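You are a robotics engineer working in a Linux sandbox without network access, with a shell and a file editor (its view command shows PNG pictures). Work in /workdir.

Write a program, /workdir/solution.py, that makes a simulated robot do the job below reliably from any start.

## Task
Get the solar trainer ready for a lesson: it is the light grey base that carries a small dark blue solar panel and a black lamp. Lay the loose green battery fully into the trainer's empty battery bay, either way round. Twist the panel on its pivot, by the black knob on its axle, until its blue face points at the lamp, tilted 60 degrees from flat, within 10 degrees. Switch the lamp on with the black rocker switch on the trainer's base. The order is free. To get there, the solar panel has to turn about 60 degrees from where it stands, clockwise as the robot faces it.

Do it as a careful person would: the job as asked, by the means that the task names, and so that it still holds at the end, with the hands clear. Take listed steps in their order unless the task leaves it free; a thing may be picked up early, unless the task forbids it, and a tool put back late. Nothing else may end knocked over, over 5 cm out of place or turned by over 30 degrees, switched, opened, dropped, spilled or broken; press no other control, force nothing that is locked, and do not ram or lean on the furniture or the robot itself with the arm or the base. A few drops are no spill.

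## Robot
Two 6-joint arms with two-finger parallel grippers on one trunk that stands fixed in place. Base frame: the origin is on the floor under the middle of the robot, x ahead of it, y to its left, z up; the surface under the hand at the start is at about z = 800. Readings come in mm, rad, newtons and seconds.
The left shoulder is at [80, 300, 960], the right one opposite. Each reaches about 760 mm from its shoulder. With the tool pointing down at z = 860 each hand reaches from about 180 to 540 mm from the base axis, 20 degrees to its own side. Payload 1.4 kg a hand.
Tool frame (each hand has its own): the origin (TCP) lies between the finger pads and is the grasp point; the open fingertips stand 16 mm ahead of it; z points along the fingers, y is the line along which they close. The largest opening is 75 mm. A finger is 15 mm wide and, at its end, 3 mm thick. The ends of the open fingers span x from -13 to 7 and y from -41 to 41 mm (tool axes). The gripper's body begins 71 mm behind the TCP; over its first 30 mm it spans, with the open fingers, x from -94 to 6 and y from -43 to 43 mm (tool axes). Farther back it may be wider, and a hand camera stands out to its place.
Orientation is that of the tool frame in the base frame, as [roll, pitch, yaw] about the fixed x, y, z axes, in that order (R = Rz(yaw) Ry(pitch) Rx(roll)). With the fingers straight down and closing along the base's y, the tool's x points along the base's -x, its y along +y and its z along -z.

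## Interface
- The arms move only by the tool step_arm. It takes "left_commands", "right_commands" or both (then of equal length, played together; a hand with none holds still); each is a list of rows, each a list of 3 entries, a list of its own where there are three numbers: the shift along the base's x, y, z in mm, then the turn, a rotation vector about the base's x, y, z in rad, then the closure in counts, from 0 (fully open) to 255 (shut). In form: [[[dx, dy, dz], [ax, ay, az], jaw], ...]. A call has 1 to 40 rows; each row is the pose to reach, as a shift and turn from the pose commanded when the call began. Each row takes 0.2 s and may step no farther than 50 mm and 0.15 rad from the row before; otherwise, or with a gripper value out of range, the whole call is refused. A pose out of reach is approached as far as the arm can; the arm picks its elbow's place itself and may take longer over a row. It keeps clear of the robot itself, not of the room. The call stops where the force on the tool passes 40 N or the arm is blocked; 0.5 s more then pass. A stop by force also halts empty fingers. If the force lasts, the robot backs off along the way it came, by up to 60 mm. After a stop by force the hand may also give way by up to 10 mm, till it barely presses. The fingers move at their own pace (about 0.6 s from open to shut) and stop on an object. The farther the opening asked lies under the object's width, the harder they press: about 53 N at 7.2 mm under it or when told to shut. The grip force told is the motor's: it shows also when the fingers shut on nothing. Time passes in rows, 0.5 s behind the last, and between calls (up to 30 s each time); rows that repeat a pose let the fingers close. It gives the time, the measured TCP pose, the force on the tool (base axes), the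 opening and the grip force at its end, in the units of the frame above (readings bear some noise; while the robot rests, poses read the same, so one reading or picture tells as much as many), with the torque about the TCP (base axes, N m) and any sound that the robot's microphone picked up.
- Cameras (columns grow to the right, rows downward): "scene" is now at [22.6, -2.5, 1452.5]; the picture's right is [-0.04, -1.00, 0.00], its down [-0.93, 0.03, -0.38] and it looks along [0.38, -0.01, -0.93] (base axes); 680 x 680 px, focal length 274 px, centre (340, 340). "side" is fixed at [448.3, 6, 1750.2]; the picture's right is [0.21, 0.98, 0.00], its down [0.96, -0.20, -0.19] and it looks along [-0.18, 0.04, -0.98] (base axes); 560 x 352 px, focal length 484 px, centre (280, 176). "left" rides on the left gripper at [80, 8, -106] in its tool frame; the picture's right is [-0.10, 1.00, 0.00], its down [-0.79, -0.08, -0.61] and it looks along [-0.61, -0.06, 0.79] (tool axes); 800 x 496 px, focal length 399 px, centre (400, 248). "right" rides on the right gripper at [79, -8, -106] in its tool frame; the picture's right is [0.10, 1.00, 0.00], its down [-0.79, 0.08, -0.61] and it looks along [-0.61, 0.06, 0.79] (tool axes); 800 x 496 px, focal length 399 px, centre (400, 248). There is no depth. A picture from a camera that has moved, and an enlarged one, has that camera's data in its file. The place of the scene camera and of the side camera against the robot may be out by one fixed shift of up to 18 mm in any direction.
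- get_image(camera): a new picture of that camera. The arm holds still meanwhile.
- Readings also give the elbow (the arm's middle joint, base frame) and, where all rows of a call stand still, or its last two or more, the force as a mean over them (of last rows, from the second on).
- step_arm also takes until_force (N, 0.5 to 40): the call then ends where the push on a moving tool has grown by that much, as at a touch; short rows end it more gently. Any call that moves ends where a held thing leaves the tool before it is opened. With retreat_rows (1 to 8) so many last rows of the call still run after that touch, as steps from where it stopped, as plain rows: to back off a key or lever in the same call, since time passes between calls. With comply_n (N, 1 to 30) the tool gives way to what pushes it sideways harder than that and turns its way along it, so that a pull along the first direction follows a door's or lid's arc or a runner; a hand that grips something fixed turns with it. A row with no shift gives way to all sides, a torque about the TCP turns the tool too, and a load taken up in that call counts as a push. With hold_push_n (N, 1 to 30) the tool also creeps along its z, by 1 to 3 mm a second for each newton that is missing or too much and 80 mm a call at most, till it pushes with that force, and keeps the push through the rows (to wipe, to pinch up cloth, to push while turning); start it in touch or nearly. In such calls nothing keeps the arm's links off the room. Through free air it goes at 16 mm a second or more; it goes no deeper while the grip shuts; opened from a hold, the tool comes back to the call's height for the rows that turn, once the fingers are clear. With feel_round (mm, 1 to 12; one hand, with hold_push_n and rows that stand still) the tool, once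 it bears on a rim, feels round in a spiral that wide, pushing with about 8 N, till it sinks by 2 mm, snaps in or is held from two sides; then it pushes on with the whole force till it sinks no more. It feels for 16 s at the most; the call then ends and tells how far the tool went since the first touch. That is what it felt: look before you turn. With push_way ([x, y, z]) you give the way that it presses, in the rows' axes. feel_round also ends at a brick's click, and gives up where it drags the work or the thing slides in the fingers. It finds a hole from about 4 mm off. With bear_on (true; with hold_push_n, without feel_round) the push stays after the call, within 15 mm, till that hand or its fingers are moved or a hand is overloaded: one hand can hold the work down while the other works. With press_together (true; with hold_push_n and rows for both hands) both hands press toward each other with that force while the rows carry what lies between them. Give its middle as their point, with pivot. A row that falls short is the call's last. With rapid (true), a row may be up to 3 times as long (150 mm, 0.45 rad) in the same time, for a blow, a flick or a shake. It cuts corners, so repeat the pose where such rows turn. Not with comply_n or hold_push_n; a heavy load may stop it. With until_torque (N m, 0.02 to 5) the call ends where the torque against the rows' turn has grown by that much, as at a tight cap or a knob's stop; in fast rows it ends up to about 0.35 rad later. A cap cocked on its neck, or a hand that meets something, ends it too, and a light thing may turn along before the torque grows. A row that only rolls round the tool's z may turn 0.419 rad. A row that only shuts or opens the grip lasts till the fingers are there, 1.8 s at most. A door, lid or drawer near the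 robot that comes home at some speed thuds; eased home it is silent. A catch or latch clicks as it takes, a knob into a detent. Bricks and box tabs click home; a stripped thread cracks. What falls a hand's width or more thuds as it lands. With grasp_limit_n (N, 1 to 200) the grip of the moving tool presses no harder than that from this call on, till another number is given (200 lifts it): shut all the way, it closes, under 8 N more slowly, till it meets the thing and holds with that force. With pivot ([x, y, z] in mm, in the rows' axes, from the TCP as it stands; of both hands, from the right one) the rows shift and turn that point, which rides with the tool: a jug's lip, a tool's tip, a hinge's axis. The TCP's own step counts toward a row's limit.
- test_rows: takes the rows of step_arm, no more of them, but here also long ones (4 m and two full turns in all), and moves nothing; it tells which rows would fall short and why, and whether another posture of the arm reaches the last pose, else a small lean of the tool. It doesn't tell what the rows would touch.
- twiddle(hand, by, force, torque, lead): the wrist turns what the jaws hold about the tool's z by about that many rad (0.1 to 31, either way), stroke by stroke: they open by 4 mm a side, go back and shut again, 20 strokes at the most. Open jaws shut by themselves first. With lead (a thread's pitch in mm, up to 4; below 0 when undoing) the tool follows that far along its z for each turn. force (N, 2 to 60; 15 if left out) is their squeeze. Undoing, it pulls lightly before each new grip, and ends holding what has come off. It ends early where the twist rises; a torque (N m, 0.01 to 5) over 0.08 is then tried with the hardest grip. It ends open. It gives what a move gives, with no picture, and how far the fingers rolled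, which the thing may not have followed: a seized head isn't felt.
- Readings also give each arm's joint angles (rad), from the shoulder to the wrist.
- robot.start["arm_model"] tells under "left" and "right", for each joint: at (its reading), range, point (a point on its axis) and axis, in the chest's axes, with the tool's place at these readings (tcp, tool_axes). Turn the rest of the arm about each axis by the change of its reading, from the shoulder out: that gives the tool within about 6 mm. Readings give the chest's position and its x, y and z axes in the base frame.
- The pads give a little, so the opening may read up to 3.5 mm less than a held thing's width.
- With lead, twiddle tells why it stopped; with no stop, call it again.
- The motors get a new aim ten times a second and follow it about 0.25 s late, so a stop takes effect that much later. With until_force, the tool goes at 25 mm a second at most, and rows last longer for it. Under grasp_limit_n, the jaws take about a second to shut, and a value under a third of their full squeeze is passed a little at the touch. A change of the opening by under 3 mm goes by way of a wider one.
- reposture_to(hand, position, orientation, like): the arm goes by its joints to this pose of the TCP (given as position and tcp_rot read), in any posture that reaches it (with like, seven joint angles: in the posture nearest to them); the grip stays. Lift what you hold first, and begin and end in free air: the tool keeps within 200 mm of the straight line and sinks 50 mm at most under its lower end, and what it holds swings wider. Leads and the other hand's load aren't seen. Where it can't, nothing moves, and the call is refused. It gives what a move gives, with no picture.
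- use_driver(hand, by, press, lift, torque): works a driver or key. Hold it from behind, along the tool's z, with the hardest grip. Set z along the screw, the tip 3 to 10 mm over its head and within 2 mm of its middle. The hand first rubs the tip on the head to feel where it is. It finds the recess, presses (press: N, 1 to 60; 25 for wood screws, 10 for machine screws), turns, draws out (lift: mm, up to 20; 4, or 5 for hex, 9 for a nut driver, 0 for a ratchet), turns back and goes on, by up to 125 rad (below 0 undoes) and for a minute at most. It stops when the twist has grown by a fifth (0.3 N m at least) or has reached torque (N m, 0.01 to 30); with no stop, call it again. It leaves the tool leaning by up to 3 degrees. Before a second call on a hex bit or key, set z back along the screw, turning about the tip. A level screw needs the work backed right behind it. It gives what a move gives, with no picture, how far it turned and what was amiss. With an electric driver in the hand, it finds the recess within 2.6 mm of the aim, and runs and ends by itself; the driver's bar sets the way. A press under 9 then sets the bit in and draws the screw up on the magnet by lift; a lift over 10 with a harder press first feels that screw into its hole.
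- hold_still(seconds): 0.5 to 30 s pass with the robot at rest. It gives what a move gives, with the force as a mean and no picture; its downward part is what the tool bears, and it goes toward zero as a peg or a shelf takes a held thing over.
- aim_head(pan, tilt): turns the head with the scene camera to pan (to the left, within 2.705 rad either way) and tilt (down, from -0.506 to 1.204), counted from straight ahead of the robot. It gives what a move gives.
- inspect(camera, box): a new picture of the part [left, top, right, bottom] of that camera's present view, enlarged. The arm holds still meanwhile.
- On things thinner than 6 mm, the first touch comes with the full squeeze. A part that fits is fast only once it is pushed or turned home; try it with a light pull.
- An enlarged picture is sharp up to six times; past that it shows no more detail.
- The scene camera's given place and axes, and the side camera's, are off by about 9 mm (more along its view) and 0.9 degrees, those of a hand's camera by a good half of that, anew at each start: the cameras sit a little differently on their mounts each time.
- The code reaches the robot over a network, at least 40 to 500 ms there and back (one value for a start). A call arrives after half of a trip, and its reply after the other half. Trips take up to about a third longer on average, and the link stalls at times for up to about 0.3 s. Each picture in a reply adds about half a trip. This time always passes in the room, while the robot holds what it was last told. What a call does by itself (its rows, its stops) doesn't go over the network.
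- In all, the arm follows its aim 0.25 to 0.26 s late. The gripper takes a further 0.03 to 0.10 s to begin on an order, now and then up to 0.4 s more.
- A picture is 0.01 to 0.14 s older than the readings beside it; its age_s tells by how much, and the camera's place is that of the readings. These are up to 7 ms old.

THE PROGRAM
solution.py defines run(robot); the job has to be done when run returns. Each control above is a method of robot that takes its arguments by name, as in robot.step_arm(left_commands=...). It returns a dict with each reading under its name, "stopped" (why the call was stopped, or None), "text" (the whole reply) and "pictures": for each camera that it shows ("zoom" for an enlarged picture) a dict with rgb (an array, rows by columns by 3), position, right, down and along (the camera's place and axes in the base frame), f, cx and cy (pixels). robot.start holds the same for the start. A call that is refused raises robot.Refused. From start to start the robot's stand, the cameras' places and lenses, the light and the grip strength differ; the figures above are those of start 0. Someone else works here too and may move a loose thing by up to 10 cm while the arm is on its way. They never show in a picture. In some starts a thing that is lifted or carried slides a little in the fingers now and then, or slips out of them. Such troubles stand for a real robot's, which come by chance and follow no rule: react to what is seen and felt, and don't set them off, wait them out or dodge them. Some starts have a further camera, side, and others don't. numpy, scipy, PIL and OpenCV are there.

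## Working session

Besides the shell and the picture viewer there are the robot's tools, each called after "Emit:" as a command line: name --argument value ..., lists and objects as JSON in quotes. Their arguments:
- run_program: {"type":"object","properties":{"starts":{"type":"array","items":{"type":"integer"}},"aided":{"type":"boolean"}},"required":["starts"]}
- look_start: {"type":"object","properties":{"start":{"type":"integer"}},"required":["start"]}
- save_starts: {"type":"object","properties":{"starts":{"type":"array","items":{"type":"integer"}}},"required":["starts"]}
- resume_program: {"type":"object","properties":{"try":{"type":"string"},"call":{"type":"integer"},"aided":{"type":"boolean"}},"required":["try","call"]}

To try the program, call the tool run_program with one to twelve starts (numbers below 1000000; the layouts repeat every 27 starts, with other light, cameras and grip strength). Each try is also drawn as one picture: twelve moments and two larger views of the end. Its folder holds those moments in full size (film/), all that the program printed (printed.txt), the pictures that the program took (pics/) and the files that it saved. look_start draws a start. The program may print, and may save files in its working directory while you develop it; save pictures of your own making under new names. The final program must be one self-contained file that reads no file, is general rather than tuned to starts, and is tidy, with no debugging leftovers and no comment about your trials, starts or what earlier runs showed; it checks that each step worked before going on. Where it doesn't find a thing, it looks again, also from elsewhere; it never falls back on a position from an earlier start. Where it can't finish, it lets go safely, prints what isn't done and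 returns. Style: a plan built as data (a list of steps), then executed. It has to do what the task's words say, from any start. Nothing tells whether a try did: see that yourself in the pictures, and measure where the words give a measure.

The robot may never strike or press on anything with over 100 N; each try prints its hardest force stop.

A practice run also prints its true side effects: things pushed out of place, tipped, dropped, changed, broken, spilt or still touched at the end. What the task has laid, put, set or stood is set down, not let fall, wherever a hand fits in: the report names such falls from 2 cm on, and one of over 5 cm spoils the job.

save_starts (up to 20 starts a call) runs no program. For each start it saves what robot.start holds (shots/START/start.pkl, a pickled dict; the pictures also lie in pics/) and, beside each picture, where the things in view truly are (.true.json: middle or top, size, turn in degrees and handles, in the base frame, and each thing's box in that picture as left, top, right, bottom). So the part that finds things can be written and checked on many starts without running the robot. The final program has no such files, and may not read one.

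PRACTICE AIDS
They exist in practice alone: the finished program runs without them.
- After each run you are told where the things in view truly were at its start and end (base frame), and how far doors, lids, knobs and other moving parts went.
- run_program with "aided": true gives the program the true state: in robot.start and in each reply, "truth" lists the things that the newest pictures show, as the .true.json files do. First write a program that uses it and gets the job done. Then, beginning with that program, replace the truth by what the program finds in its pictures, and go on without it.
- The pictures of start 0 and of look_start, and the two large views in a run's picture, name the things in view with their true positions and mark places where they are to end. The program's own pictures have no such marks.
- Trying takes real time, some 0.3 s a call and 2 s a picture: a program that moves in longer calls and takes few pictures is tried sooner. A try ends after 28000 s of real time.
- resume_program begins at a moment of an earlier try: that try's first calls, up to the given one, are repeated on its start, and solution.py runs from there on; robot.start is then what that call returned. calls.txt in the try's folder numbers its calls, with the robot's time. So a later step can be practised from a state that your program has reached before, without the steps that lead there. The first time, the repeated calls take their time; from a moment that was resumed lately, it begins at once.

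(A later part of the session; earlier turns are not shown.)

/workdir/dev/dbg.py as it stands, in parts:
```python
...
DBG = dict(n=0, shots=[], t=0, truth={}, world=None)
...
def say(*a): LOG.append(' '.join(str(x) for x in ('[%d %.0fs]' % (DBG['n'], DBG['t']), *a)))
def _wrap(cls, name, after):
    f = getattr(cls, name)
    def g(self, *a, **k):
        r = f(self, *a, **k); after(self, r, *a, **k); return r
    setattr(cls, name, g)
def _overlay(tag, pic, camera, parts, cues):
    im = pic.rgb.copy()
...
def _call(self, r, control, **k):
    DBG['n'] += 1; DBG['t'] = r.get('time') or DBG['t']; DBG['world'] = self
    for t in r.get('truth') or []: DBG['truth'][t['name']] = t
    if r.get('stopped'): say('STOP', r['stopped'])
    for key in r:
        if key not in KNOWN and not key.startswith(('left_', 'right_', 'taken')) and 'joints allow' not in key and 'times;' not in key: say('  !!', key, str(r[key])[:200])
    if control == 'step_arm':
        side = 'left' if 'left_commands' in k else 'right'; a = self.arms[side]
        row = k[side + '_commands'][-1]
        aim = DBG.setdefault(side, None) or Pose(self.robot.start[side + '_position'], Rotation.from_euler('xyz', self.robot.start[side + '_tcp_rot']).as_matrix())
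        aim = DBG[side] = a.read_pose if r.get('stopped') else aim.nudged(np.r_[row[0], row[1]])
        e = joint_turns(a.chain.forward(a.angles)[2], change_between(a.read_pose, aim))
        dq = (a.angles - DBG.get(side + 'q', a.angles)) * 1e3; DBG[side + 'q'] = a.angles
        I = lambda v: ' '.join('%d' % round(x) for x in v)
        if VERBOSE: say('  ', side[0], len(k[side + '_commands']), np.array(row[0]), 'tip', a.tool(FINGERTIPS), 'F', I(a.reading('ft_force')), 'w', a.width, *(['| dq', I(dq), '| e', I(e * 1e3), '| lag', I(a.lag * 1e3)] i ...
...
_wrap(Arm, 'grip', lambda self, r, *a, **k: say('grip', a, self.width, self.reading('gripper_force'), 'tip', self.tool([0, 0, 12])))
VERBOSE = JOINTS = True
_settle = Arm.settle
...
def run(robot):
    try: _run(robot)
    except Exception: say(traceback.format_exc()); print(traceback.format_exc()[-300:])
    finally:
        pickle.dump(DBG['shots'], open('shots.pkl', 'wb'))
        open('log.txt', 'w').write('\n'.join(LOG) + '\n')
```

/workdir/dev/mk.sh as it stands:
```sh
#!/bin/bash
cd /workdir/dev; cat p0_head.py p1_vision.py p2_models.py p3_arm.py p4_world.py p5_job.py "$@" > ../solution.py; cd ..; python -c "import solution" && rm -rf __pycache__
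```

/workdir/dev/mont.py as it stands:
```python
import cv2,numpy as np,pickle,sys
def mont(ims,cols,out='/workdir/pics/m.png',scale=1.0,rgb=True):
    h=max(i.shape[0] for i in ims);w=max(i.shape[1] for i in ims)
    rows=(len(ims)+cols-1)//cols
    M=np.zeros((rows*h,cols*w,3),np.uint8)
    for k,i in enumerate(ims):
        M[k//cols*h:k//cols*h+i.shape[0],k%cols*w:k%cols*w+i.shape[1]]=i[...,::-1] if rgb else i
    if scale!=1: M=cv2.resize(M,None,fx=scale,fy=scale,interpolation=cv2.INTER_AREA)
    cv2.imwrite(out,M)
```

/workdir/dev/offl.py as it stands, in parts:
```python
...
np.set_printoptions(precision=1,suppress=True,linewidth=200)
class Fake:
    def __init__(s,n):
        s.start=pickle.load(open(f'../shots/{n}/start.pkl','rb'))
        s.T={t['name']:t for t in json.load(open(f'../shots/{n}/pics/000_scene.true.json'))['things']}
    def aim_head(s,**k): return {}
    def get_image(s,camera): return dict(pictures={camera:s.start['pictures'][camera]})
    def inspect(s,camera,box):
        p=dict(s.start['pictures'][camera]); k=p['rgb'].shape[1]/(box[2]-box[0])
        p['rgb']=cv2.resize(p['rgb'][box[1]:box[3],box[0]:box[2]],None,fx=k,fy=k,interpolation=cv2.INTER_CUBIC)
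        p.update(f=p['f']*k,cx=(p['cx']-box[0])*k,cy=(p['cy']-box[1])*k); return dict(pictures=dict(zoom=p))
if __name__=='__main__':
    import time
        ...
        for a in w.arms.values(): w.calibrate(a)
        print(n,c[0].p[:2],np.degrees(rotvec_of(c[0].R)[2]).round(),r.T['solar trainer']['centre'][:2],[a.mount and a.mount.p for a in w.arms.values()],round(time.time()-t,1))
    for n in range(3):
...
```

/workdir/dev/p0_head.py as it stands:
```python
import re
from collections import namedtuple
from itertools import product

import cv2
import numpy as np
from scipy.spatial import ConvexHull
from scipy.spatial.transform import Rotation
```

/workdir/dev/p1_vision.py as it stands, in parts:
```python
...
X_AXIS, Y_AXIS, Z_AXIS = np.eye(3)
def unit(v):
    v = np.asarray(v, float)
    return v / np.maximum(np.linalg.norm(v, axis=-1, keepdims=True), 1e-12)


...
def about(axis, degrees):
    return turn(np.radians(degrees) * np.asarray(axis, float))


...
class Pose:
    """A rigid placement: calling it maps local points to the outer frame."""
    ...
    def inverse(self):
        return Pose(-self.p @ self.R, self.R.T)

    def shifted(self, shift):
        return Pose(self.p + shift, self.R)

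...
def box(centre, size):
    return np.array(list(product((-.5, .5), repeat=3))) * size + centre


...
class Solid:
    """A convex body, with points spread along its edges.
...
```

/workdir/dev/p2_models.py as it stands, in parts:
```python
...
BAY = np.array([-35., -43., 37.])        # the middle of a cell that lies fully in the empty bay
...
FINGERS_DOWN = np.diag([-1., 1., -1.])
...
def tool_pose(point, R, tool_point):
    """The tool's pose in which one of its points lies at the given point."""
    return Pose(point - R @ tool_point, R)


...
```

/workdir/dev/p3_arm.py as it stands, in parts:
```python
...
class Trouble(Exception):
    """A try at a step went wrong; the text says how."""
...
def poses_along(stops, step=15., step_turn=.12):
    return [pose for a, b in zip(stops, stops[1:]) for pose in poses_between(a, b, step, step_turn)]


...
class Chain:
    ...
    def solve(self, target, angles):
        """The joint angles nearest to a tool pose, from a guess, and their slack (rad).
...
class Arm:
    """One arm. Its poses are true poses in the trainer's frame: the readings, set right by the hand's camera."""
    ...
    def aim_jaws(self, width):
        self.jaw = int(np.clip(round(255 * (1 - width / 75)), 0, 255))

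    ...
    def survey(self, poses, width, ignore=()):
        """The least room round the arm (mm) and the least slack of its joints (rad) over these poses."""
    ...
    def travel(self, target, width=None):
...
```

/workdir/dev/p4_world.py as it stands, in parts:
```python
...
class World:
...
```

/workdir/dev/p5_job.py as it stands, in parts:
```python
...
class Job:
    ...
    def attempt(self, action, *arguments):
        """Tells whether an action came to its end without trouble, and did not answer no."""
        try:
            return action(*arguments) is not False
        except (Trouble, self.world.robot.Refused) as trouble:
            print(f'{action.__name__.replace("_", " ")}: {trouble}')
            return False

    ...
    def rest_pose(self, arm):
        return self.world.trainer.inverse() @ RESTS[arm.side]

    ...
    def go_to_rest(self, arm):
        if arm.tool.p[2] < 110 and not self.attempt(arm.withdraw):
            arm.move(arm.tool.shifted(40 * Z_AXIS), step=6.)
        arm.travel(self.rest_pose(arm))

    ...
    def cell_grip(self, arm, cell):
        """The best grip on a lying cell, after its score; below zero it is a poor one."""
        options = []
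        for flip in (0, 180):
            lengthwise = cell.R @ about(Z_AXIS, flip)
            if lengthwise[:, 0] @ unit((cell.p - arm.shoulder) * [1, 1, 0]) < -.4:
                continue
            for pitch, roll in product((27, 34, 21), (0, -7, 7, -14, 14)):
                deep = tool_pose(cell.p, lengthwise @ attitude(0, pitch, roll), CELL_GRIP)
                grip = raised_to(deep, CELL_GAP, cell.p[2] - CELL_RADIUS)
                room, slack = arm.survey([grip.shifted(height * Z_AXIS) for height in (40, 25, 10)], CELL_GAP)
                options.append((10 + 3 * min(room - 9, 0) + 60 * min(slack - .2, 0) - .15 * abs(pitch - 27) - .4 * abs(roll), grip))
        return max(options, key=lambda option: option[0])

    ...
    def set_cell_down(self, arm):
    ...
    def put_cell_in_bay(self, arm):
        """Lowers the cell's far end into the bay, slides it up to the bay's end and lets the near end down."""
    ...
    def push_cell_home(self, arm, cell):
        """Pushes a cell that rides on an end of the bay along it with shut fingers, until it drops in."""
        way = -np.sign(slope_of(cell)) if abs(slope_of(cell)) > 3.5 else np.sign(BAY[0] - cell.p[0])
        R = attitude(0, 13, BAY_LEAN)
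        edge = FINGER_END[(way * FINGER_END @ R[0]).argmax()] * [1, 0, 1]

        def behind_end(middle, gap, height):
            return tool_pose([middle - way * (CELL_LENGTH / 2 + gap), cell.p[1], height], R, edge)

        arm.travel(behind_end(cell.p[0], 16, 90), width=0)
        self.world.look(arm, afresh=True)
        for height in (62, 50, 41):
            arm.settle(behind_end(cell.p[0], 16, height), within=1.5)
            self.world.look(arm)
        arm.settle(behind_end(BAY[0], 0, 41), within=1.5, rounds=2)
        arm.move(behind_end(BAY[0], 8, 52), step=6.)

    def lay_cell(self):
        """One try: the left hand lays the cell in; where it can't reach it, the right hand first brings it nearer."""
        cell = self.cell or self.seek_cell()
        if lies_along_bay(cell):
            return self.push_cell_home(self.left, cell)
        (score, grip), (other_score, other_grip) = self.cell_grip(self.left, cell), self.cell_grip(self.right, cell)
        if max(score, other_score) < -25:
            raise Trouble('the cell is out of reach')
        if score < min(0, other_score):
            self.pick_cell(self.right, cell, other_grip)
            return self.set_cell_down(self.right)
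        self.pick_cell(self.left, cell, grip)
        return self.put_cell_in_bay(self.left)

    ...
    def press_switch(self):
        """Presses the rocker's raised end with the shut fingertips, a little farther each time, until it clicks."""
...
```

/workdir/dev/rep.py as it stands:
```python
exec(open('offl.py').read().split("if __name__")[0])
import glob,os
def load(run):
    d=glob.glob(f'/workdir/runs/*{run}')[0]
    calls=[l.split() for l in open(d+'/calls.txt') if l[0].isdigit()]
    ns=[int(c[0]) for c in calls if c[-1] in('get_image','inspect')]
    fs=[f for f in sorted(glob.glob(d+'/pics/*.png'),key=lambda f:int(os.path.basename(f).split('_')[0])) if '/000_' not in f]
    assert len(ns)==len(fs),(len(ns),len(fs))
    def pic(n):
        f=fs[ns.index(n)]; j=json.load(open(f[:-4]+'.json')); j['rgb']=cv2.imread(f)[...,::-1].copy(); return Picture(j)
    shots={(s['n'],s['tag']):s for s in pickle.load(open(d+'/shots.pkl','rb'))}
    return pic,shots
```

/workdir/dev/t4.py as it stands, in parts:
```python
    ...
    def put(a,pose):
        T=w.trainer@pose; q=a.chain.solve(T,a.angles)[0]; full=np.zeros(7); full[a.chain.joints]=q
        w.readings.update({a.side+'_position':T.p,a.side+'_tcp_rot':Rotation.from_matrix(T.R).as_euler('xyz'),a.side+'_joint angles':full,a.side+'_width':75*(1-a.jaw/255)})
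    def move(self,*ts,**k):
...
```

```bash
cd /workdir/dev; cat > t8.py <<'E'
exec(open('offl.py').read().split("if __name__")[0])
import sys,time
def eul(R):
    M=R@FINGERS_DOWN; a=Rotation.from_matrix(M).as_euler('ZXY',True); return np.array([a[0],-a[2],a[1]]).round()
tp=trainer_parts
n=int(sys.argv[1])
BAL=Solid('bal',box([200,-468,158],[300,220,316]))
r=Fake(n); j=Job(r); w=j.world; w.trainer=Pose([*r.T['solar trainer']['centre'][:2],800]); w.panel=60
print('layout',w.trainer.p, r.T.get('lab balance side door',{}).get('centre'))
def put(a,pose):
    T=w.trainer@pose; q=a.chain.solve(T,a.angles)[0]; full=np.zeros(7); full[a.chain.joints]=q
    w.readings.update({a.side+'_position':T.p,a.side+'_tcp_rot':Rotation.from_matrix(T.R).as_euler('xyz'),a.side+'_joint angles':full,a.side+'_width':13 if a.held else 75*(1-a.jaw/255)})
OUT=[]
def move(self,*ts,**k):
    global trainer_parts
    path=poses_along([self.tool,*ts]); rm,sl=self.survey(path,13 if self.held else 75*(1-self.jaw/255))
    trainer_parts=lambda p,r=0:[(BAL,Pose([0,0,500]))]
    w.trainer=w.trainer.shifted([0,0,-500]); pts=self.survey([p.shifted([0,0,500]) for p in path],0)[0]; w.trainer=w.trainer.shifted([0,0,500])
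    trainer_parts=tp
    OUT.append('%.0f/%.0f/%.0f'%(rm,np.degrees(sl),min(pts,99)))
    for p in path[::3]+[ts[-1]]: put(self,p)
Arm.move=move
Arm.settle=lambda s,t,*a,**k:s.move(t)
Arm.grip=lambda s,wd,force=None:(s.aim_jaws(wd),put(s,s.tool))
World.look=lambda *a,**k:None
World.spot_cell=lambda *a:None
Job.see_held_cell=lambda *a:None
L,R_=j.left,j.right
st=dict(w.readings)
def reset():
    w.readings.update(st)
    for a in(L,R_): a.held=None; put(a,j.rest_pose(a))
    OUT.clear()
reset()
if len(sys.argv)>2:
    j.attempt(j.seek_cell); print('seek',OUT); reset()
    for x,t in((-39,7),(-30,-7)):
        j.attempt(j.push_cell_home,L,Pose([x,-43,40],about(Y_AXIS,t))); j.go_to_rest(L); print('push',OUT); reset()
    w.sounds=type('S',(list,),dict(clear=lambda s:0))(['click']); j.press_switch(); j.go_to_rest(R_); print('press',OUT); reset()
    cases=[(-115,-260,7,0),(-135,-165,7,0),(-135,-100,7,30),(-120,-40,7,0),(-100,-40,7,0),(-100,-60,7,90),(-60,-10,37,0),(-40,10,37,20),(-50,-110,37,0),(10,-30,37,60),(-180,-120,7,70)]
else: cases=[(-115+d*np.cos(a),-260+d*np.sin(a),7,h) for d in(95,) for a in np.arange(8)*np.pi/4 for h in (0,35,-35,90)]
for x,y,z,h in cases:
    c=Pose([x,y,z],about(Z_AXIS,h)); reset()
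    (s,g),(s2,g2)=j.cell_grip(L,c),j.cell_grip(R_,c)
    a,g=(R_,g2) if s<min(0,s2) else (L,g)
    try:
        if max(s,s2)<-25: raise Trouble('reach')
        a.travel(g.shifted(40*Z_AXIS),28); put(a,g.shifted(18*Z_AXIS)); a.held=g.inverse()@c; a.jaw=255; put(a,a.tool); OUT.append('|')
        j.set_cell_down(a) if a is R_ else j.put_cell_in_bay(a)
        OUT.append('|'); j.go_to_rest(a)
    except Trouble as e: OUT.append(str(e))
    print('%.0f %.0f %d'%(x,y,h),'L%.0f R%.0f'%(s,s2),a.side[0],eul(g.R),*OUT)
E
for n in 0 1 2; do python t8.py $n x > /tmp/o$n & done; wait; cat /tmp/o0 /tmp/o1 /tmp/o2
```

```text
layout [450. 130. 800.] [630.0, -229.0, 992.0]
layout [500. 180. 800.] [680.0, -179.0, 992.0]
layout [500. 130. 800.] [680.0, -229.0, 992.0]Traceback (most recent call last):
  File "p5_job.py", line 41, in attempt
    return action(*arguments) is not False
           ~~~~~~^^^^^^^^^^^^
  File "p5_job.py", line 161, in seek_cell
    arm.travel(LOOKOUTS[arm.side])
    ~~~~~~~~~~^^^^^^^^^^^^^^^^^^^^
  File "p3_arm.py", line 208, in travel
    self.take_route(routes, width, enough, step=14. if self.held else 25., step_turn=.1)
    ~~~~~~~~~~~~~~~^^^^^^^^^^^^^^^^^^^^^^^^^^^^^^^^^^^^^^^^^^^^^^^^^^^^^^^^^^^^^^^^^^^^^
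  File "p3_arm.py", line 190, in take_route
    raise Trouble(f'the {self.side} arm has no clear way')
Trouble: the left arm has no clear way

During handling of the above exception, another exception occurred:

Traceback (most recent call last):
  File "/workdir/dev/t8.py", line 36, in <module>
    j.attempt(j.seek_cell); print('seek',OUT); reset()
    ~~~~~~~~~^^^^^^^^^^^^^
  File "p5_job.py", line 42, in attempt
    except (Trouble, self.world.robot.Refused) as trouble:
                     ^^^^^^^^^^^^^^^^^^^^^^^^
AttributeError: 'Fake' object has no attribute 'Refused'
Traceback (most recent call last):
  File "p5_job.py", line 41, in attempt
    return action(*arguments) is not False
           ~~~~~~^^^^^^^^^^^^
  File "p5_job.py", line 166, in seek_cell
    raise Trouble('the cell is not to be seen')
Trouble: the cell is not to be seen

During handling of the above exception, another exception occurred:

Traceback (most recent call last):
  File "/workdir/dev/t8.py", line 36, in <module>
    j.attempt(j.seek_cell); print('seek',OUT); reset()
    ~~~~~~~~~^^^^^^^^^^^^^
  File "p5_job.py", line 42, in attempt
    except (Trouble, self.world.robot.Refused) as trouble:
                     ^^^^^^^^^^^^^^^^^^^^^^^^
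AttributeError: 'Fake' object has no attribute 'Refused'
Traceback (most recent call last):
  File "p5_job.py", line 41, in attempt
    return action(*arguments) is not False
           ~~~~~~^^^^^^^^^^^^
  File "p5_job.py", line 166, in seek_cell
    raise Trouble('the cell is not to be seen')
Trouble: the cell is not to be seen

During handling of the above exception, another exception occurred:

Traceback (most recent call last):
  File "/workdir/dev/t8.py", line 36, in <module>
    j.attempt(j.seek_cell); print('seek',OUT); reset()
    ~~~~~~~~~^^^^^^^^^^^^^
  File "p5_job.py", line 42, in attempt
    except (Trouble, self.world.robot.Refused) as trouble:
                     ^^^^^^^^^^^^^^^^^^^^^^^^
AttributeError: 'Fake' object has no attribute 'Refused'
```

```bash
cd /workdir/dev; sed -i 's/^class Fake:/class Fake:\n    Refused=KeyError/' offl.py; sed -i "s/^LOOKOUTS = .*/LOOKOUTS = {'left': Pose([-110, 130, 160], attitude(-25, 10, 0)), 'right': Pose([-120, -240, 150], attitude(25, 10, 0))}/" p5_job.py; for n in 0 1 2; do python t8.py $n x > /tmp/o$n 2>&1 & done; wait; cat /tmp/o0 /tmp/o1 /tmp/o2; nproc
```

```text
layout [450. 130. 800.] [630.0, -229.0, 992.0]
seek cell: the cell is not to be seen
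seek ['68/27/97', '68/27/97', '43/26/99', '43/26/99']
push ['19/27/99', '10/41/99', '16/43/99', '10/44/99', '4/41/99', '14/41/99', '12/41/99', '20/27/99']
push ['4/26/99', '8/27/99', '16/28/99', '9/29/99', '4/31/99', '15/30/99', '12/29/99', '23/27/99']
press ['24/25/37', '17/25/44', '12/28/51', '6/28/55', '19/27/57', '17/25/44', '29/23/42', '47/23/34']
-115 -260 0 L10 R10 l [-0. 27.  0.] 40/17/99 | 18/18/99 25/47/99 11/37/99 4/37/99 -2/38/99 -2/37/99 | 13/37/99 18/27/99
-135 -165 0 L10 R10 l [-0. 27.  0.] 40/27/99 | 18/36/99 25/47/99 11/37/99 4/37/99 -2/38/99 -2/37/99 | 13/37/99 18/27/99
-135 -100 30 L10 R10 l [30. 27.  0.] 40/27/99 | 18/36/99 25/47/99 11/37/99 4/37/99 -2/38/99 -2/37/99 | 13/37/99 18/27/99
-120 -40 0 L10 R10 l [-0. 27.  0.] 36/27/99 | 16/48/99 25/47/99 11/37/99 4/37/99 -2/38/99 -2/37/99 | 13/37/99 18/27/99
-100 -40 0 L10 R10 l [-0. 27.  0.] 21/27/99 | -4/47/99 25/47/99 11/37/99 4/37/99 -2/38/99 -2/37/99 | 13/37/99 18/27/99
-100 -60 90 L-13 R-13 r [90. 27. -7.] 15/29/99 | 10/34/99 8/45/99 0/45/99 | 14/45/99 38/29/99
-60 -10 0 L7 R3 l [-0. 27. -7.] 19/27/99 | 18/39/99 25/47/99 11/37/99 4/37/99 -2/38/99 -2/37/99 | 14/36/99 18/27/99
-40 10 20 L5 R5 l [20. 27.  7.] 18/27/99 | 14/37/99 25/47/99 10/37/99 3/37/99 -3/38/99 -3/37/99 | 14/37/99 18/27/99
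-50 -110 0 L-35 R-35 l [-0. 34.  0.] reach
10 -30 60 L-10 R-30 l [-120.   34.    7.] 10/14/99 | 3/14/99 30/46/99 10/41/99 3/41/99 -2/42/99 -2/41/99 | 13/41/99 16/27/99
-180 -120 70 L10 R10 l [-110.   27.    0.] 40/27/99 | 18/44/99 25/47/99 11/37/99 4/37/99 -2/38/99 -2/37/99 | 13/37/99 18/27/99
layout [500. 180. 800.] [680.0, -179.0, 992.0]
seek cell: the cell is not to be seen
seek ['68/21/97', '68/21/97', '43/24/99', '43/24/99']
push ['19/27/99', '10/37/99', '16/39/99', '10/39/99', '4/37/99', '14/37/99', '12/36/99', '20/27/99']
push ['4/18/99', '8/19/99', '16/21/99', '9/22/99', '4/24/99', '15/24/99', '12/23/99', '23/23/99']
press ['24/7/35', '17/8/41', '12/12/48', '6/12/55', '19/11/55', '17/7/41', '29/5/41', '47/5/32']
-115 -260 0 L10 R10 l [-0. 27.  0.] 40/21/99 | 18/23/99 25/44/99 11/32/99 4/33/99 -2/33/99 -2/32/99 | 13/31/99 18/27/99
-135 -165 0 L10 R10 l [-0. 27.  0.] 40/27/99 | 18/38/99 25/44/99 11/32/99 4/33/99 -2/33/99 -2/32/99 | 13/31/99 18/27/99
-135 -100 30 L10 R10 l [30. 27.  0.] 40/27/99 | 18/40/99 25/44/99 11/32/99 4/33/99 -2/33/99 -2/32/99 | 13/31/99 18/27/99
-120 -40 0 L10 R9 l [-0. 27.  0.] 36/27/99 | 16/45/99 25/44/99 11/32/99 4/33/99 -2/33/99 -2/32/99 | 13/31/99 18/27/99
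-100 -40 0 L10 R8 l [-0. 27.  0.] 21/27/99 | -4/45/99 25/44/99 11/32/99 4/33/99 -2/33/99 -2/32/99 | 13/31/99 18/27/99
-100 -60 90 L-13 R-13 r [90. 27. -7.] 15/19/99 | 10/21/99 8/34/99 0/35/99 | 14/35/99 38/29/99
-60 -10 0 L7 R-18 l [-0. 27. -7.] 19/27/99 | 18/42/99 25/44/99 11/32/99 4/32/99 -2/33/99 -2/32/99 | 14/31/99 18/27/99
-40 10 20 L5 R-11 l [20. 27.  7.] 18/27/99 | 14/35/99 25/44/99 10/32/99 3/32/99 -3/33/99 -3/32/99 | 14/31/99 18/27/99
-50 -110 0 L-35 R-35 l [-0. 34.  0.] reach
10 -30 60 L-18 R-66 l [-120.   34.    7.] 10/4/99 | 3/4/99 30/48/99 10/37/99 3/37/99 -2/37/99 -2/37/99 | 13/37/99 16/27/99
-180 -120 70 L10 R10 l [-110.   27.    0.] 40/27/99 | 18/43/99 25/44/99 11/32/99 4/33/99 -2/33/99 -2/32/99 | 13/31/99 18/27/99
layout [500. 130. 800.] [680.0, -229.0, 992.0]
seek cell: the cell is not to be seen
seek ['68/24/98', '68/24/98', '43/24/99', '43/24/99']
push ['19/27/99', '10/35/99', '16/37/99', '10/37/99', '4/34/99', '14/35/99', '12/34/99', '20/27/99']
push ['4/15/99', '8/16/99', '16/19/99', '9/19/99', '4/22/99', '15/21/99', '12/20/99', '23/20/99']
press ['24/14/39', '17/14/45', '12/17/52', '6/18/59', '19/17/59', '17/14/45', '29/12/43', '47/12/35']
-115 -260 0 L9 R10 l [-0. 34.  0.] 40/15/99 | 18/17/99 33/45/99 11/34/99 4/35/99 -2/35/99 -2/34/99 | 14/35/99 27/27/99
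-135 -165 0 L10 R10 l [-0. 27.  0.] 40/27/99 | 18/32/99 25/42/99 11/30/99 4/30/99 -2/30/99 -2/30/99 | 13/29/99 18/27/99
-135 -100 30 L10 R10 l [30. 27.  0.] 40/27/99 | 18/34/99 25/42/99 11/30/99 4/30/99 -2/30/99 -2/30/99 | 13/29/99 18/27/99
-120 -40 0 L10 R10 l [-0. 27.  0.] 36/27/99 | 16/43/99 25/42/99 11/30/99 4/30/99 -2/30/99 -2/30/99 | 13/29/99 18/27/99
-100 -40 0 L10 R10 l [-0. 27.  0.] 21/27/99 | -4/42/99 25/42/99 11/30/99 4/30/99 -2/30/99 -2/30/99 | 13/29/99 18/27/99
-100 -60 90 L-13 R-13 r [90. 27. -7.] 15/27/99 | 10/28/99 8/40/99 0/41/99 | 14/41/99 38/29/99
-60 -10 0 L7 R-1 l [-0. 27. -7.] 19/27/99 | 18/40/99 25/42/99 11/30/99 4/30/99 -2/30/99 -2/29/99 | 14/29/99 18/27/99
-40 10 20 L5 R3 l [20. 27.  7.] 18/27/99 | 14/31/99 25/42/99 10/30/99 3/30/99 -3/30/99 -3/29/99 | 14/29/99 18/27/99
-50 -110 0 L-35 R-35 l [-0. 34.  0.] reach
10 -30 60 L-14 R-51 l [-120.   34.   14.] 12/11/99 | 5/11/99 30/45/99 10/34/99 3/35/99 -2/35/99 -2/34/99 | 14/34/99 17/27/99
-180 -120 70 L10 R10 l [-110.   27.    0.] 40/27/99 | 18/39/99 25/42/99 11/30/99 4/30/99 -2/30/99 -2/30/99 | 13/29/99 18/27/99
2
```

```bash
cd /workdir/dev; python - <<'E'
s=open('p5_job.py').read()
s=s.replace("""            if lengthwise[:, 0] @ unit((cell.p - arm.shoulder) * [1, 1, 0]) < -.4:
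                continue
            for pitch, roll in product((27, 34, 21), (0, -7, 7, -14, 14)):
""","""            outward = lengthwise[:, 0] @ unit((cell.p - arm.shoulder) * [1, 1, 0])
            for pitch, roll in product((27, 34, 21), (0, -7, 7, -14, 14)):
""").replace("""                options.append((10 + 3 * min(room - 9, 0) + 60 * min(slack - .2, 0) - .15 * abs(pitch - 27) - .4 * abs(roll), grip))
""","""                awkward = .15 * abs(pitch - 27) + .4 * abs(roll) + 15 * max(0, .3 - outward)
                options.append((10 + 3 * min(room - 9, 0) + 60 * min(slack - .2, 0) - awkward, grip))
""")
s=s.replace("""        arm.travel(behind_end(cell.p[0], 16, 90), width=0)
""","""        arm.travel(tool_pose([-110, BAY[1], 75], R, edge), width=0)
""")
open('p5_job.py','w').write(s)
E
for n in 0 2; do python t8.py $n > /tmp/o$n 2>&1 & done; wait; cut -c1-110 /tmp/o0 /tmp/o2
```

```text
layout [450. 130. 800.] [630.0, -229.0, 992.0]
-20 -260 0 L6 R10 l [-0. 34. -7.] 40/16/61 | 18/17/61 32/46/99 11/41/99 4/41/99 -2/42/99 -2/41/99 | 15/41/99 2
-20 -260 35 L-4 R10 r [35. 27.  0.] 40/29/49 | 18/43/52 8/45/99 0/45/99 | 12/45/99 36/29/99
-20 -260 -35 L9 R10 l [-35.  34.  -0.] 24/19/60 | 18/21/60 33/46/99 11/41/99 4/41/99 -2/42/99 -2/41/99 | 14/41
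-20 -260 90 L-2 R10 r [90. 27.  0.] 40/29/26 | 18/36/26 8/45/99 0/45/99 | 12/45/99 36/29/99
-48 -193 0 L10 R10 l [-0. 27.  0.] 10/22/95 | 18/24/95 25/47/99 11/37/99 4/37/99 -2/38/99 -2/37/99 | 13/37/99 
-48 -193 35 L6 R10 l [35. 27.  0.] 18/10/70 | 18/12/70 25/47/99 11/37/99 4/37/99 -2/38/99 -2/37/99 | 13/37/99 
-48 -193 -35 L10 R9 l [-35.  27.   0.] 20/27/99 | 18/28/99 25/47/99 11/37/99 4/37/99 -2/38/99 -2/37/99 | 13/37
-48 -193 90 L7 R10 l [-90.  27.   7.] 15/27/99 | 18/29/99 25/47/99 10/37/99 3/37/99 -2/38/99 -2/37/99 | 14/37/
-115 -165 0 L10 R10 l [-0. 27.  0.] 32/27/99 | 16/35/99 25/47/99 11/37/99 4/37/99 -2/38/99 -2/37/99 | 13/37/99
-115 -165 35 L7 R10 l [35. 27.  0.] 37/23/99 | 15/23/99 25/47/99 11/37/99 4/37/99 -2/38/99 -2/37/99 | 13/37/99
-115 -165 -35 L10 R8 l [-35.  27.   0.] 27/27/99 | 18/39/99 25/47/99 11/37/99 4/37/99 -2/38/99 -2/37/99 | 13/3
-115 -165 90 L10 R10 l [-90.  27.   0.] 27/27/99 | 18/36/99 25/47/99 11/37/99 4/37/99 -2/38/99 -2/37/99 | 13/3
-182 -193 0 L10 R10 l [-0. 27.  0.] 40/27/99 | 18/35/99 25/47/99 11/37/99 4/37/99 -2/38/99 -2/37/99 | 13/37/99
-182 -193 35 L7 R10 l [-145.   27.    0.] 29/23/99 | 18/27/99 25/47/99 11/37/99 4/37/99 -2/38/99 -2/37/99 | 13
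-182 -193 -35 L10 R7 l [-35.  27.   0.] 40/27/99 | 18/40/99 25/47/99 11/37/99 4/37/99 -2/38/99 -2/37/99 | 13/3
-182 -193 90 L10 R10 l [-90.  27.   0.] 40/27/99 | 18/40/99 25/47/99 11/37/99 4/37/99 -2/38/99 -2/37/99 | 13/3
-210 -260 0 L10 R10 l [-0. 27.  0.] 40/24/99 | 18/25/99 25/47/99 11/37/99 4/37/99 -2/38/99 -2/37/99 | 13/37/99
-210 -260 35 L9 R10 l [-145.   27.    0.] 40/21/99 | 18/22/99 25/47/99 11/37/99 4/37/99 -2/38/99 -2/37/99 | 13
-210 -260 -35 L10 R9 l [-35.  27.   0.] 40/27/99 | 18/32/99 25/47/99 11/37/99 4/37/99 -2/38/99 -2/37/99 | 13/3
-210 -260 90 L10 R10 l [-90.  27.   0.] 40/27/99 | 18/33/99 25/47/99 11/37/99 4/37/99 -2/38/99 -2/37/99 | 13/3
-182 -327 0 L7 R10 l [-0. 27. -7.] 40/13/99 | 18/15/99 25/47/99 11/37/99 4/37/99 -2/38/99 -2/37/99 | 14/36/99 
-182 -327 35 L4 R10 l [-145.   34.    7.] 40/10/99 | 18/12/99 30/46/99 10/41/99 3/41/99 -2/42/99 -2/41/99 | 13
-182 -327 -35 L10 R10 l [-35.  27.   0.] 40/16/99 | 18/18/99 25/47/99 11/37/99 4/37/99 -2/38/99 -2/37/99 | 13/
-182 -327 90 L10 R10 l [-90.  27.   0.] 40/18/99 | 18/19/99 25/47/99 11/37/99 4/37/99 -2/38/99 -2/37/99 | 13/3
-115 -355 0 L3 R10 l [ -0.  34. -14.] 40/11/99 | 18/13/99 33/46/99 11/41/99 4/41/99 -2/42/99 -2/41/99 | 14/41/
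-115 -355 35 L-14 R10 r [35. 27.  0.] 40/29/99 | 18/32/99 8/45/99 0/45/99 | 12/45/99 36/29/99
-115 -355 -35 L7 R10 l [-35.  34.  -0.] 40/9/99 | 18/11/99 33/46/99 11/41/99 4/41/99 -2/42/99 -2/41/99 | 14/41
-115 -355 90 L6 R9 l [-90.  34.   0.] 40/9/99 | 18/11/99 31/46/99 11/41/99 4/41/99 -2/42/99 -2/41/99 | 14/41/9
-48 -327 0 L2 R10 l [ -0.  34. -14.] 40/10/66 | 18/12/66 33/46/99 11/41/99 4/41/99 -2/42/99 -2/41/99 | 14/41/9
-48 -327 35 L-348 R10 r [35. 27.  0.] 40/29/36 | 18/44/36 8/45/99 0/45/99 | 12/45/99 36/29/99
-48 -327 -35 L6 R10 l [-35.  34.  -7.] 40/11/50 | 18/13/50 32/46/99 11/41/99 4/41/99 -2/42/99 -2/41/99 | 15/41
-48 -327 90 L3 R10 l [-90.  34.  14.] 40/14/66 | 18/16/66 30/46/99 10/41/99 3/41/99 -2/42/99 -2/41/99 | 14/41/
layout [500. 130. 800.] [680.0, -229.0, 992.0]
-20 -260 0 L3 R10 l [ -0.  34. -14.] 36/14/72 | 18/15/72 33/45/99 11/34/99 4/35/99 -2/35/99 -2/34/99 | 14/34/9
-20 -260 35 L-14 R10 r [35. 27.  0.] 40/29/47 | 18/36/52 8/40/99 0/41/99 | 12/41/99 36/29/99
-20 -260 -35 L7 R10 l [-35.  34.  -0.] 32/10/60 | 18/12/60 33/45/99 11/34/99 4/35/99 -2/35/99 -2/34/99 | 14/35
-20 -260 90 L-3 R10 r [90. 27.  0.] 40/26/25 | 18/27/25 8/40/99 0/41/99 | 12/41/99 36/29/99
-48 -193 0 L10 R10 l [-0. 27.  0.] 9/15/99 | 18/16/98 25/42/99 11/30/99 4/30/99 -2/30/99 -2/30/99 | 13/29/99 1
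-48 -193 35 L5 R10 l [35. 27. -7.] 18/10/90 | 18/12/90 25/42/99 11/30/99 4/30/99 -2/30/99 -2/29/99 | 14/29/99 
-48 -193 -35 L10 R9 l [-35.  27.   0.] 20/20/99 | 18/21/99 25/42/99 11/30/99 4/30/99 -2/30/99 -2/30/99 | 13/29
-48 -193 90 L7 R10 l [-90.  27.   7.] 15/20/99 | 16/21/99 25/42/99 10/30/99 3/30/99 -2/30/99 -2/29/99 | 14/29/
-115 -165 0 L10 R10 l [-0. 27.  0.] 32/27/99 | 16/30/99 25/42/99 11/30/99 4/30/99 -2/30/99 -2/30/99 | 13/29/99
-115 -165 35 L8 R10 l [35. 27.  0.] 37/20/99 | 15/21/99 25/42/99 11/30/99 4/30/99 -2/30/99 -2/30/99 | 13/29/99
-115 -165 -35 L10 R10 l [-35.  27.   0.] 27/27/99 | 18/34/99 25/42/99 11/30/99 4/30/99 -2/30/99 -2/30/99 | 13/
-115 -165 90 L10 R10 l [-90.  27.   0.] 27/27/99 | 18/30/99 25/42/99 11/30/99 4/30/99 -2/30/99 -2/30/99 | 13/2
-182 -193 0 L10 R10 l [-0. 27.  0.] 40/27/99 | 18/32/99 25/42/99 11/30/99 4/30/99 -2/30/99 -2/30/99 | 13/29/99
-182 -193 35 L6 R10 l [35. 27.  0.] 40/21/99 | 18/22/99 25/42/99 11/30/99 4/30/99 -2/30/99 -2/30/99 | 13/29/99
-182 -193 -35 L10 R9 l [-35.  27.   0.] 40/27/99 | 18/37/99 25/42/99 11/30/99 4/30/99 -2/30/99 -2/30/99 | 13/2
-182 -193 90 L10 R10 l [-90.  27.   0.] 40/27/99 | 18/35/99 25/42/99 11/30/99 4/30/99 -2/30/99 -2/30/99 | 13/2
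-210 -260 0 L10 R10 l [-0. 27.  0.] 40/21/99 | 18/22/99 25/42/99 11/30/99 4/30/99 -2/30/99 -2/30/99 | 13/29/99
-210 -260 35 L7 R10 l [-145.   27.    0.] 40/13/99 | 18/15/99 25/42/99 11/30/99 4/30/99 -2/30/99 -2/30/99 | 13
-210 -260 -35 L10 R10 l [-35.  27.   0.] 40/27/99 | 18/29/99 25/42/99 11/30/99 4/30/99 -2/30/99 -2/30/99 | 13/
-210 -260 90 L10 R10 l [-90.  27.   0.] 40/27/99 | 18/29/99 25/42/99 11/30/99 4/30/99 -2/30/99 -2/30/99 | 13/2
-182 -327 0 L6 R10 l [-0. 34. -7.] 40/12/99 | 18/14/99 32/45/99 11/34/99 4/35/99 -2/35/99 -2/34/99 | 15/34/99 
-182 -327 35 L1 R10 l [-145.   27.   14.] 40/10/99 | 18/12/99 25/42/99 10/30/99 3/30/99 -2/30/99 -2/29/99 | 15
-182 -327 -35 L9 R10 l [-35.  27.   0.] 40/10/99 | 18/12/99 25/42/99 11/30/99 4/30/99 -2/30/99 -2/30/99 | 13/2
-182 -327 90 L9 R10 l [-90.  27.   0.] 40/11/99 | 18/12/99 25/42/99 11/30/99 4/30/99 -2/30/99 -2/30/99 | 13/29
-115 -355 0 L-6 R10 r [-0. 27.  0.] 40/29/99 | 18/40/99 8/40/99 0/41/99 | 12/41/99 36/29/99
-115 -355 35 L-350 R10 r [35. 27.  0.] 40/29/99 | 18/40/99 8/40/99 0/41/99 | 12/41/99 36/29/99
-115 -355 -35 L2 R10 l [-35.  34. -14.] 40/10/99 | 18/12/99 33/45/99 11/34/99 4/35/99 -2/35/99 -2/34/99 | 14/3
-115 -355 90 L2 R9 l [-90.  34.  14.] 40/10/99 | 18/12/99 30/45/99 10/34/99 3/35/99 -2/35/99 -2/34/99 | 14/34/
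-48 -327 0 L-12 R10 r [-0. 27.  0.] 40/29/54 | 18/40/54 8/40/99 0/41/99 | 12/41/99 36/29/99
-48 -327 35 L-355 R10 r [35. 27.  0.] 40/29/36 | 18/40/36 8/40/99 0/41/99 | 12/41/99 36/29/99
-48 -327 -35 L-7 R10 r [-35.  27.   0.] 40/29/42 | 18/39/42 8/40/99 0/41/99 | 12/41/99 36/29/99
-48 -327 90 L-6 R9 r [90. 27.  0.] 40/28/17 | 18/34/17 8/40/99 0/41/99 | 12/41/99 36/29/99
```

```bash
cd /workdir/dev; python - <<'E'
s=open('p5_job.py').read()
s=s.replace("""            outward = lengthwise[:, 0] @ unit((cell.p - arm.shoulder) * [1, 1, 0])
""","").replace("15 * max(0, .3 - outward)","15 * max(0, -lengthwise[0, 0])").replace("if score < min(0, other_score):","if score < min(5, other_score - 3):")
open('p5_job.py','w').write(s)
s=open('dbg.py').read()
s=s.replace("VERBOSE = JOINTS = True","""VERBOSE, JOINTS = True, False
_print = print
def print(*a): _print(*a); say('>>>', *a)
for _n in ('twist_panel', 'lay_cell', 'press_switch', 'set_cell_down', 'push_cell_home', 'seek_cell', 'clear_hands', 'put_cell_in_bay'):
    def _mk(f):
        def g(self, *a, **k): say('==', f.__name__); return f(self, *a, **k)
        g.__name__ = f.__name__; return g
    setattr(Job, _n, _mk(getattr(Job, _n)))
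def _disp(self, r):
    cv2.imwrite('disp_%03d.png' % DBG['n'], np.clip(r, 0, 255).astype(np.uint8))
    ref = DBG.setdefault('disp', r); say('display likeness %.3f' % cv2.matchTemplate(r, ref[4:-4, 4:-4], cv2.TM_CCOEFF_NORMED).max())
_wrap(World, 'display_face', _disp)""")
s=s.replace("print(traceback.format_exc()[-300:])","_print(traceback.format_exc()[-300:])")
s=s.replace("        r = f(self, *a, **k); after(self, r, *a, **k); return r\n","        r = f(self, *a, **k); after(self, r, *a, **k); return r\n    g.__name__ = name\n")
open('dbg.py','w').write(s)
E
./mk.sh dbg.py
```

```text
(no output)
```

Emit:
run_program --starts '[0,2,3]' --aided true

```text
start 0: the program ran to its end; ended at 166 s after 106 calls; force stops 0; side effects: none; picture: runs/010_start0/film.png
truly, at the start (base frame, mm): green cell middle [335.0, -130.0, 807.0], turned -90.0 degrees; solar trainer right cell bay top [415.0, 87.0, 830.0], turned 90.0 degrees; solar panel middle [445.0, 190.0, 882.0], turned to 0.0 degrees (shut 0.0, open 80.0); solar trainer lamp switch middle [489.0, 20.0, 835.0], turned to -7.0 degrees (shut -7.0, open 7.0); distance sensor middle [428.0, 358.0, 811.0], turned 89.0 degrees; servo middle [431.0, 426.0, 825.0], turned 92.0 degrees; rover kit tray middle [440.0, 470.0, 815.0], turned 90.0 degrees; solar trainer middle [450.0, 130.0, 896.0], turned 90.0 degrees; robot wheel middle [492.0, 454.0, 816.0], turned 89.0 degrees; motor driver module middle [418.0, 490.0, 809.0], turned 91.0 degrees; small motor middle [504.0, 514.0, 812.0], turned 90.0 degrees; red cell middle [415.0, 53.0, 837.0], turned -90.0 degrees; small motor middle [503.0, 553.0, 812.0], turned 90.0 degrees; lab balance side door middle [630.0, -229.0, 992.0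], slid to 0.0 (shut 0.0, open 108.0); purple cell middle [767.0, 124.0, 837.0], turned -90.0 degrees; stepper motor middle [690.0, -130.0, 828.0], turned 105.0 degrees
truly, at the end (base frame, mm): green cell middle [416.0, 87.0, 837.0], turned -90.0 degrees; solar trainer right cell bay top [415.0, 87.0, 830.0], turned 90.0 degrees; solar panel middle [445.0, 190.0, 882.0], turned to 60.0 degrees (shut 0.0, open 80.0); solar trainer lamp switch middle [489.0, 20.0, 835.0], turned to 6.9 degrees (shut -7.0, open 7.0); distance sensor middle [428.0, 358.0, 811.0], turned 89.0 degrees; servo middle [431.0, 426.0, 825.0], turned 92.0 degrees; motor driver module middle [418.0, 490.0, 809.0], turned 91.0 degrees; rover kit tray middle [440.0, 470.0, 815.0], turned 90.0 degrees; robot wheel middle [492.0, 454.0, 816.0], turned 89.0 degrees; small motor middle [504.0, 514.0, 812.0], turned 90.0 degrees; solar trainer middle [450.0, 130.0, 896.0], turned 90.0 degrees; small motor middle [503.0, 553.0, 812.0], turned 90.0 degrees; red cell middle [415.0, 53.0, 837.0], turned -90.0 degrees; lab balance side door middle [630.0, -229.0, 992.0], slid to 0.0 (shut 0.0, open 108.0)
truly, parts that move: solar panel turns from 0 (shut) to 80 (open) degrees: 0 at the start, 0 to 60 on the way, 60 at the end; solar trainer lamp switch turns from -7 (shut) to 7 (open) degrees: -7 at the start, -7 to 7 on the way, 6.9 at the end; lab balance side door slides from 0 (shut) to 108 (open) mm: 0 at the start, 0 to 0 on the way, 0 at the end; dynamo crank turns from 0 (shut) to 360 (open) degrees: 0 at the start, 0 to 0 on the way, 0 at the end; logic trainer a switch turns from -7 (shut) to 7 (open) degrees: -7 at the start, -7 to -7 on the way, -7 at the end
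Done: the panel faces the lamp at 60 degrees; the green battery lies in its bay; the lamp is on

start 2: the program ran to its end; ended at 153 s after 102 calls; force stops 0; side effects: none; picture: runs/010_start2/film.png
truly, at the start (base frame, mm): green cell middle [385.0, -130.0, 807.0], turned -90.0 degrees; solar trainer right cell bay top [465.0, 87.0, 830.0], turned 90.0 degrees; solar panel middle [495.0, 190.0, 882.0], turned to 0.0 degrees (shut 0.0, open 80.0); solar trainer lamp switch middle [539.0, 20.0, 835.0], turned to -7.0 degrees (shut -7.0, open 7.0); distance sensor middle [478.0, 358.0, 811.0], turned 89.0 degrees; servo middle [481.0, 426.0, 825.0], turned 92.0 degrees; rover kit tray middle [490.0, 470.0, 815.0], turned 90.0 degrees; solar trainer middle [500.0, 130.0, 896.0], turned 90.0 degrees; motor driver module middle [468.0, 490.0, 809.0], turned 91.0 degrees; robot wheel middle [542.0, 454.0, 816.0], turned 89.0 degrees; red cell middle [465.0, 53.0, 837.0], turned -90.0 degrees; small motor middle [554.0, 514.0, 812.0], turned 90.0 degrees; small motor middle [553.0, 553.0, 812.0], turned 90.0 degrees; balance pan middle [679.0, -330.0, 893.0], turned 90.0 degrees; lab balance side door middle [680.0, -229.0, 992.0], slid to 0.0 (shut 0.0, open 108.0)
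truly, at the end (base frame, mm): green cell middle [466.0, 87.0, 837.0], turned -90.0 degrees; solar trainer right cell bay top [465.0, 87.0, 830.0], turned 90.0 degrees; solar panel middle [495.0, 190.0, 882.0], turned to 60.4 degrees (shut 0.0, open 80.0); solar trainer lamp switch middle [539.0, 20.0, 835.0], turned to 6.9 degrees (shut -7.0, open 7.0); distance sensor middle [478.0, 358.0, 811.0], turned 89.0 degrees; servo middle [481.0, 426.0, 825.0], turned 92.0 degrees; motor driver module middle [468.0, 490.0, 809.0], turned 91.0 degrees; rover kit tray middle [490.0, 470.0, 815.0], turned 90.0 degrees; robot wheel middle [542.0, 454.0, 816.0], turned 89.0 degrees; solar trainer middle [500.0, 130.0, 896.0], turned 90.0 degrees; small motor middle [554.0, 514.0, 812.0], turned 90.0 degrees; red cell middle [465.0, 53.0, 837.0], turned -90.0 degrees; small motor middle [553.0, 553.0, 812.0], turned 90.0 degrees
truly, parts that move: solar panel turns from 0 (shut) to 80 (open) degrees: 0 at the start, 0 to 60.4 on the way, 60.4 at the end; solar trainer lamp switch turns from -7 (shut) to 7 (open) degrees: -7 at the start, -7 to 7 on the way, 6.9 at the end; lab balance side door slides from 0 (shut) to 108 (open) mm: 0 at the start, 0 to 0 on the way, 0 at the end; dynamo crank turns from 0 (shut) to 360 (open) degrees: 0 at the start, 0 to 0 on the way, 0 at the end; lab balance tare button slides from 0 (shut) to 2 (open) mm: -0 at the start, -0 to -0 on the way, -0 at the end; logic trainer a switch turns from -7 (shut) to 7 (open) degrees: -7 at the start, -7 to -7 on the way, -7 at the end
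Done: the panel faces the lamp at 60 degrees; the green battery lies in its bay; the lamp is on

start 3: the program ran to its end; ended at 158 s after 105 calls; force stops 0; side effects: none; picture: runs/010_start3/film.png
truly, at the start (base frame, mm): green cell middle [335.0, -130.0, 807.0], turned -90.0 degrees; solar trainer right cell bay top [415.0, 87.0, 830.0], turned 90.0 degrees; solar panel middle [445.0, 190.0, 882.0], turned to 0.0 degrees (shut 0.0, open 80.0); solar trainer lamp switch middle [489.0, 20.0, 835.0], turned to -7.0 degrees (shut -7.0, open 7.0); distance sensor middle [428.0, 358.0, 811.0], turned 89.0 degrees; servo middle [431.0, 426.0, 825.0], turned 92.0 degrees; solar trainer middle [450.0, 130.0, 896.0], turned 90.0 degrees; rover kit tray middle [440.0, 470.0, 815.0], turned 90.0 degrees; robot wheel middle [492.0, 454.0, 816.0], turned 89.0 degrees; motor driver module middle [418.0, 490.0, 809.0], turned 91.0 degrees; small motor middle [504.0, 514.0, 812.0], turned 90.0 degrees; red cell middle [415.0, 53.0, 837.0], turned -90.0 degrees; small motor middle [503.0, 553.0, 812.0], turned 90.0 degrees; lab balance side door middle [630.0, -229.0, 992.0], slid to 0.0 (shut 0.0, open 108.0); purple cell middle [767.0, 124.0, 837.0], turned -90.0 degrees; stepper motor middle [690.0, -130.0, 828.0], turned 105.0 degrees
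truly, at the end (base frame, mm): green cell middle [416.0, 87.0, 837.0], turned -90.0 degrees; solar trainer right cell bay top [415.0, 87.0, 830.0], turned 90.0 degrees; solar panel middle [445.0, 190.0, 882.0], turned to 59.1 degrees (shut 0.0, open 80.0); solar trainer lamp switch middle [489.0, 20.0, 835.0], turned to 6.9 degrees (shut -7.0, open 7.0); distance sensor middle [428.0, 358.0, 811.0], turned 89.0 degrees; servo middle [431.0, 426.0, 825.0], turned 92.0 degrees; rover kit tray middle [440.0, 470.0, 815.0], turned 90.0 degrees; robot wheel middle [492.0, 454.0, 816.0], turned 89.0 degrees; solar trainer middle [450.0, 130.0, 896.0], turned 90.0 degrees; small motor middle [503.0, 553.0, 812.0], turned 90.0 degrees; red cell middle [415.0, 53.0, 837.0], turned -90.0 degrees; lab balance side door middle [630.0, -229.0, 992.0], slid to 0.0 (shut 0.0, open 108.0)
truly, parts that move: solar panel turns from 0 (shut) to 80 (open) degrees: 0 at the start, 0 to 59.1 on the way, 59.1 at the end; solar trainer lamp switch turns from -7 (shut) to 7 (open) degrees: -7 at the start, -7 to 7 on the way, 6.9 at the end; lab balance side door slides from 0 (shut) to 108 (open) mm: 0 at the start, 0 to 0 on the way, 0 at the end; dynamo crank turns from 0 (shut) to 360 (open) degrees: 0 at the start, 0 to 0 on the way, 0 at the end; logic trainer a switch turns from -7 (shut) to 7 (open) degrees: -7 at the start, -7 to -7 on the way, -7 at the end
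Done: the panel faces the lamp at 60 degrees; the green battery lies in its bay; the lamp is on
```

```bash
cd /workdir/dev; cat > sm.py <<'E'
import sys,glob,re
for d in sorted(glob.glob(f'/workdir/runs/{sys.argv[1]}*')):
    L=open(d+'/log.txt').read().split('\n'); print('#####',d.split('/')[-1])
    cams=[(float(m.group(1)),int(m.group(2))) for l in L for m in [re.search(r'cam ([\d.]+)/(\d+)',l)] if m]
    print('cam min share %.2f min count %d'%(min(c[0] for c in cams),min(c[1] for c in cams)), 'cells', ' '.join(m.group(1) for l in L for m in [re.search(r'cell ([\d.]+/\d+)',l)] if m))
    F=max((sum(int(x)**2 for x in m.groups())**.5,l[:10]) for l in L for m in [re.search(r' F (-?\d+) (-?\d+) (-?\d+)',l)] if m); print('maxF %.0f'%F[0],F[1], 'disp',[l.split()[-1] for l in L if 'likeness' in l])
    for l in L:
        if re.search(r'>>>|STOP|!!|Traceback|Error',l) and 'Done' not in l and 'heard click' not in l: print(l[:200])
E
python sm.py 010; awk '/== lay_cell/,0' ../runs/010_start0/log.txt | cut -c1-150
```

```text
##### 010_start0
cam min share 0.82 min count 139 cells 0.56/79 0.85/121 0.94/131 0.93/127 0.72/98 0.84/57 0.85/57 0.85/58 0.78/52 0.79/53 0.82/55 0.82/55 0.60/85 0.95/135 0.63/89 0.96/136
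maxF 8 [34 62s]   disp ['1.000', '0.997', '0.691', '0.691']
##### 010_start2
cam min share 0.62 min count 96 cells 0.59/84 0.90/128 0.96/132 0.94/128 0.67/91 0.85/60 0.77/55 0.85/60 0.77/55 0.77/55 0.83/59 0.82/58 0.62/87 0.96/135 0.63/88 0.98/137
maxF 9 [24 38s]   disp ['1.000', '0.997', '0.675', '0.676']
##### 010_start3
cam min share 0.80 min count 164 cells 0.62/88 0.93/132 0.95/131 0.94/128 0.79/107 0.84/57 0.79/54 0.85/58 0.81/57 0.87/61 0.83/58 0.86/60 0.63/89 0.99/138 0.64/90 0.96/135
maxF 13 [11 17s]   disp ['1.000', '0.998', '0.696', '0.697']
```

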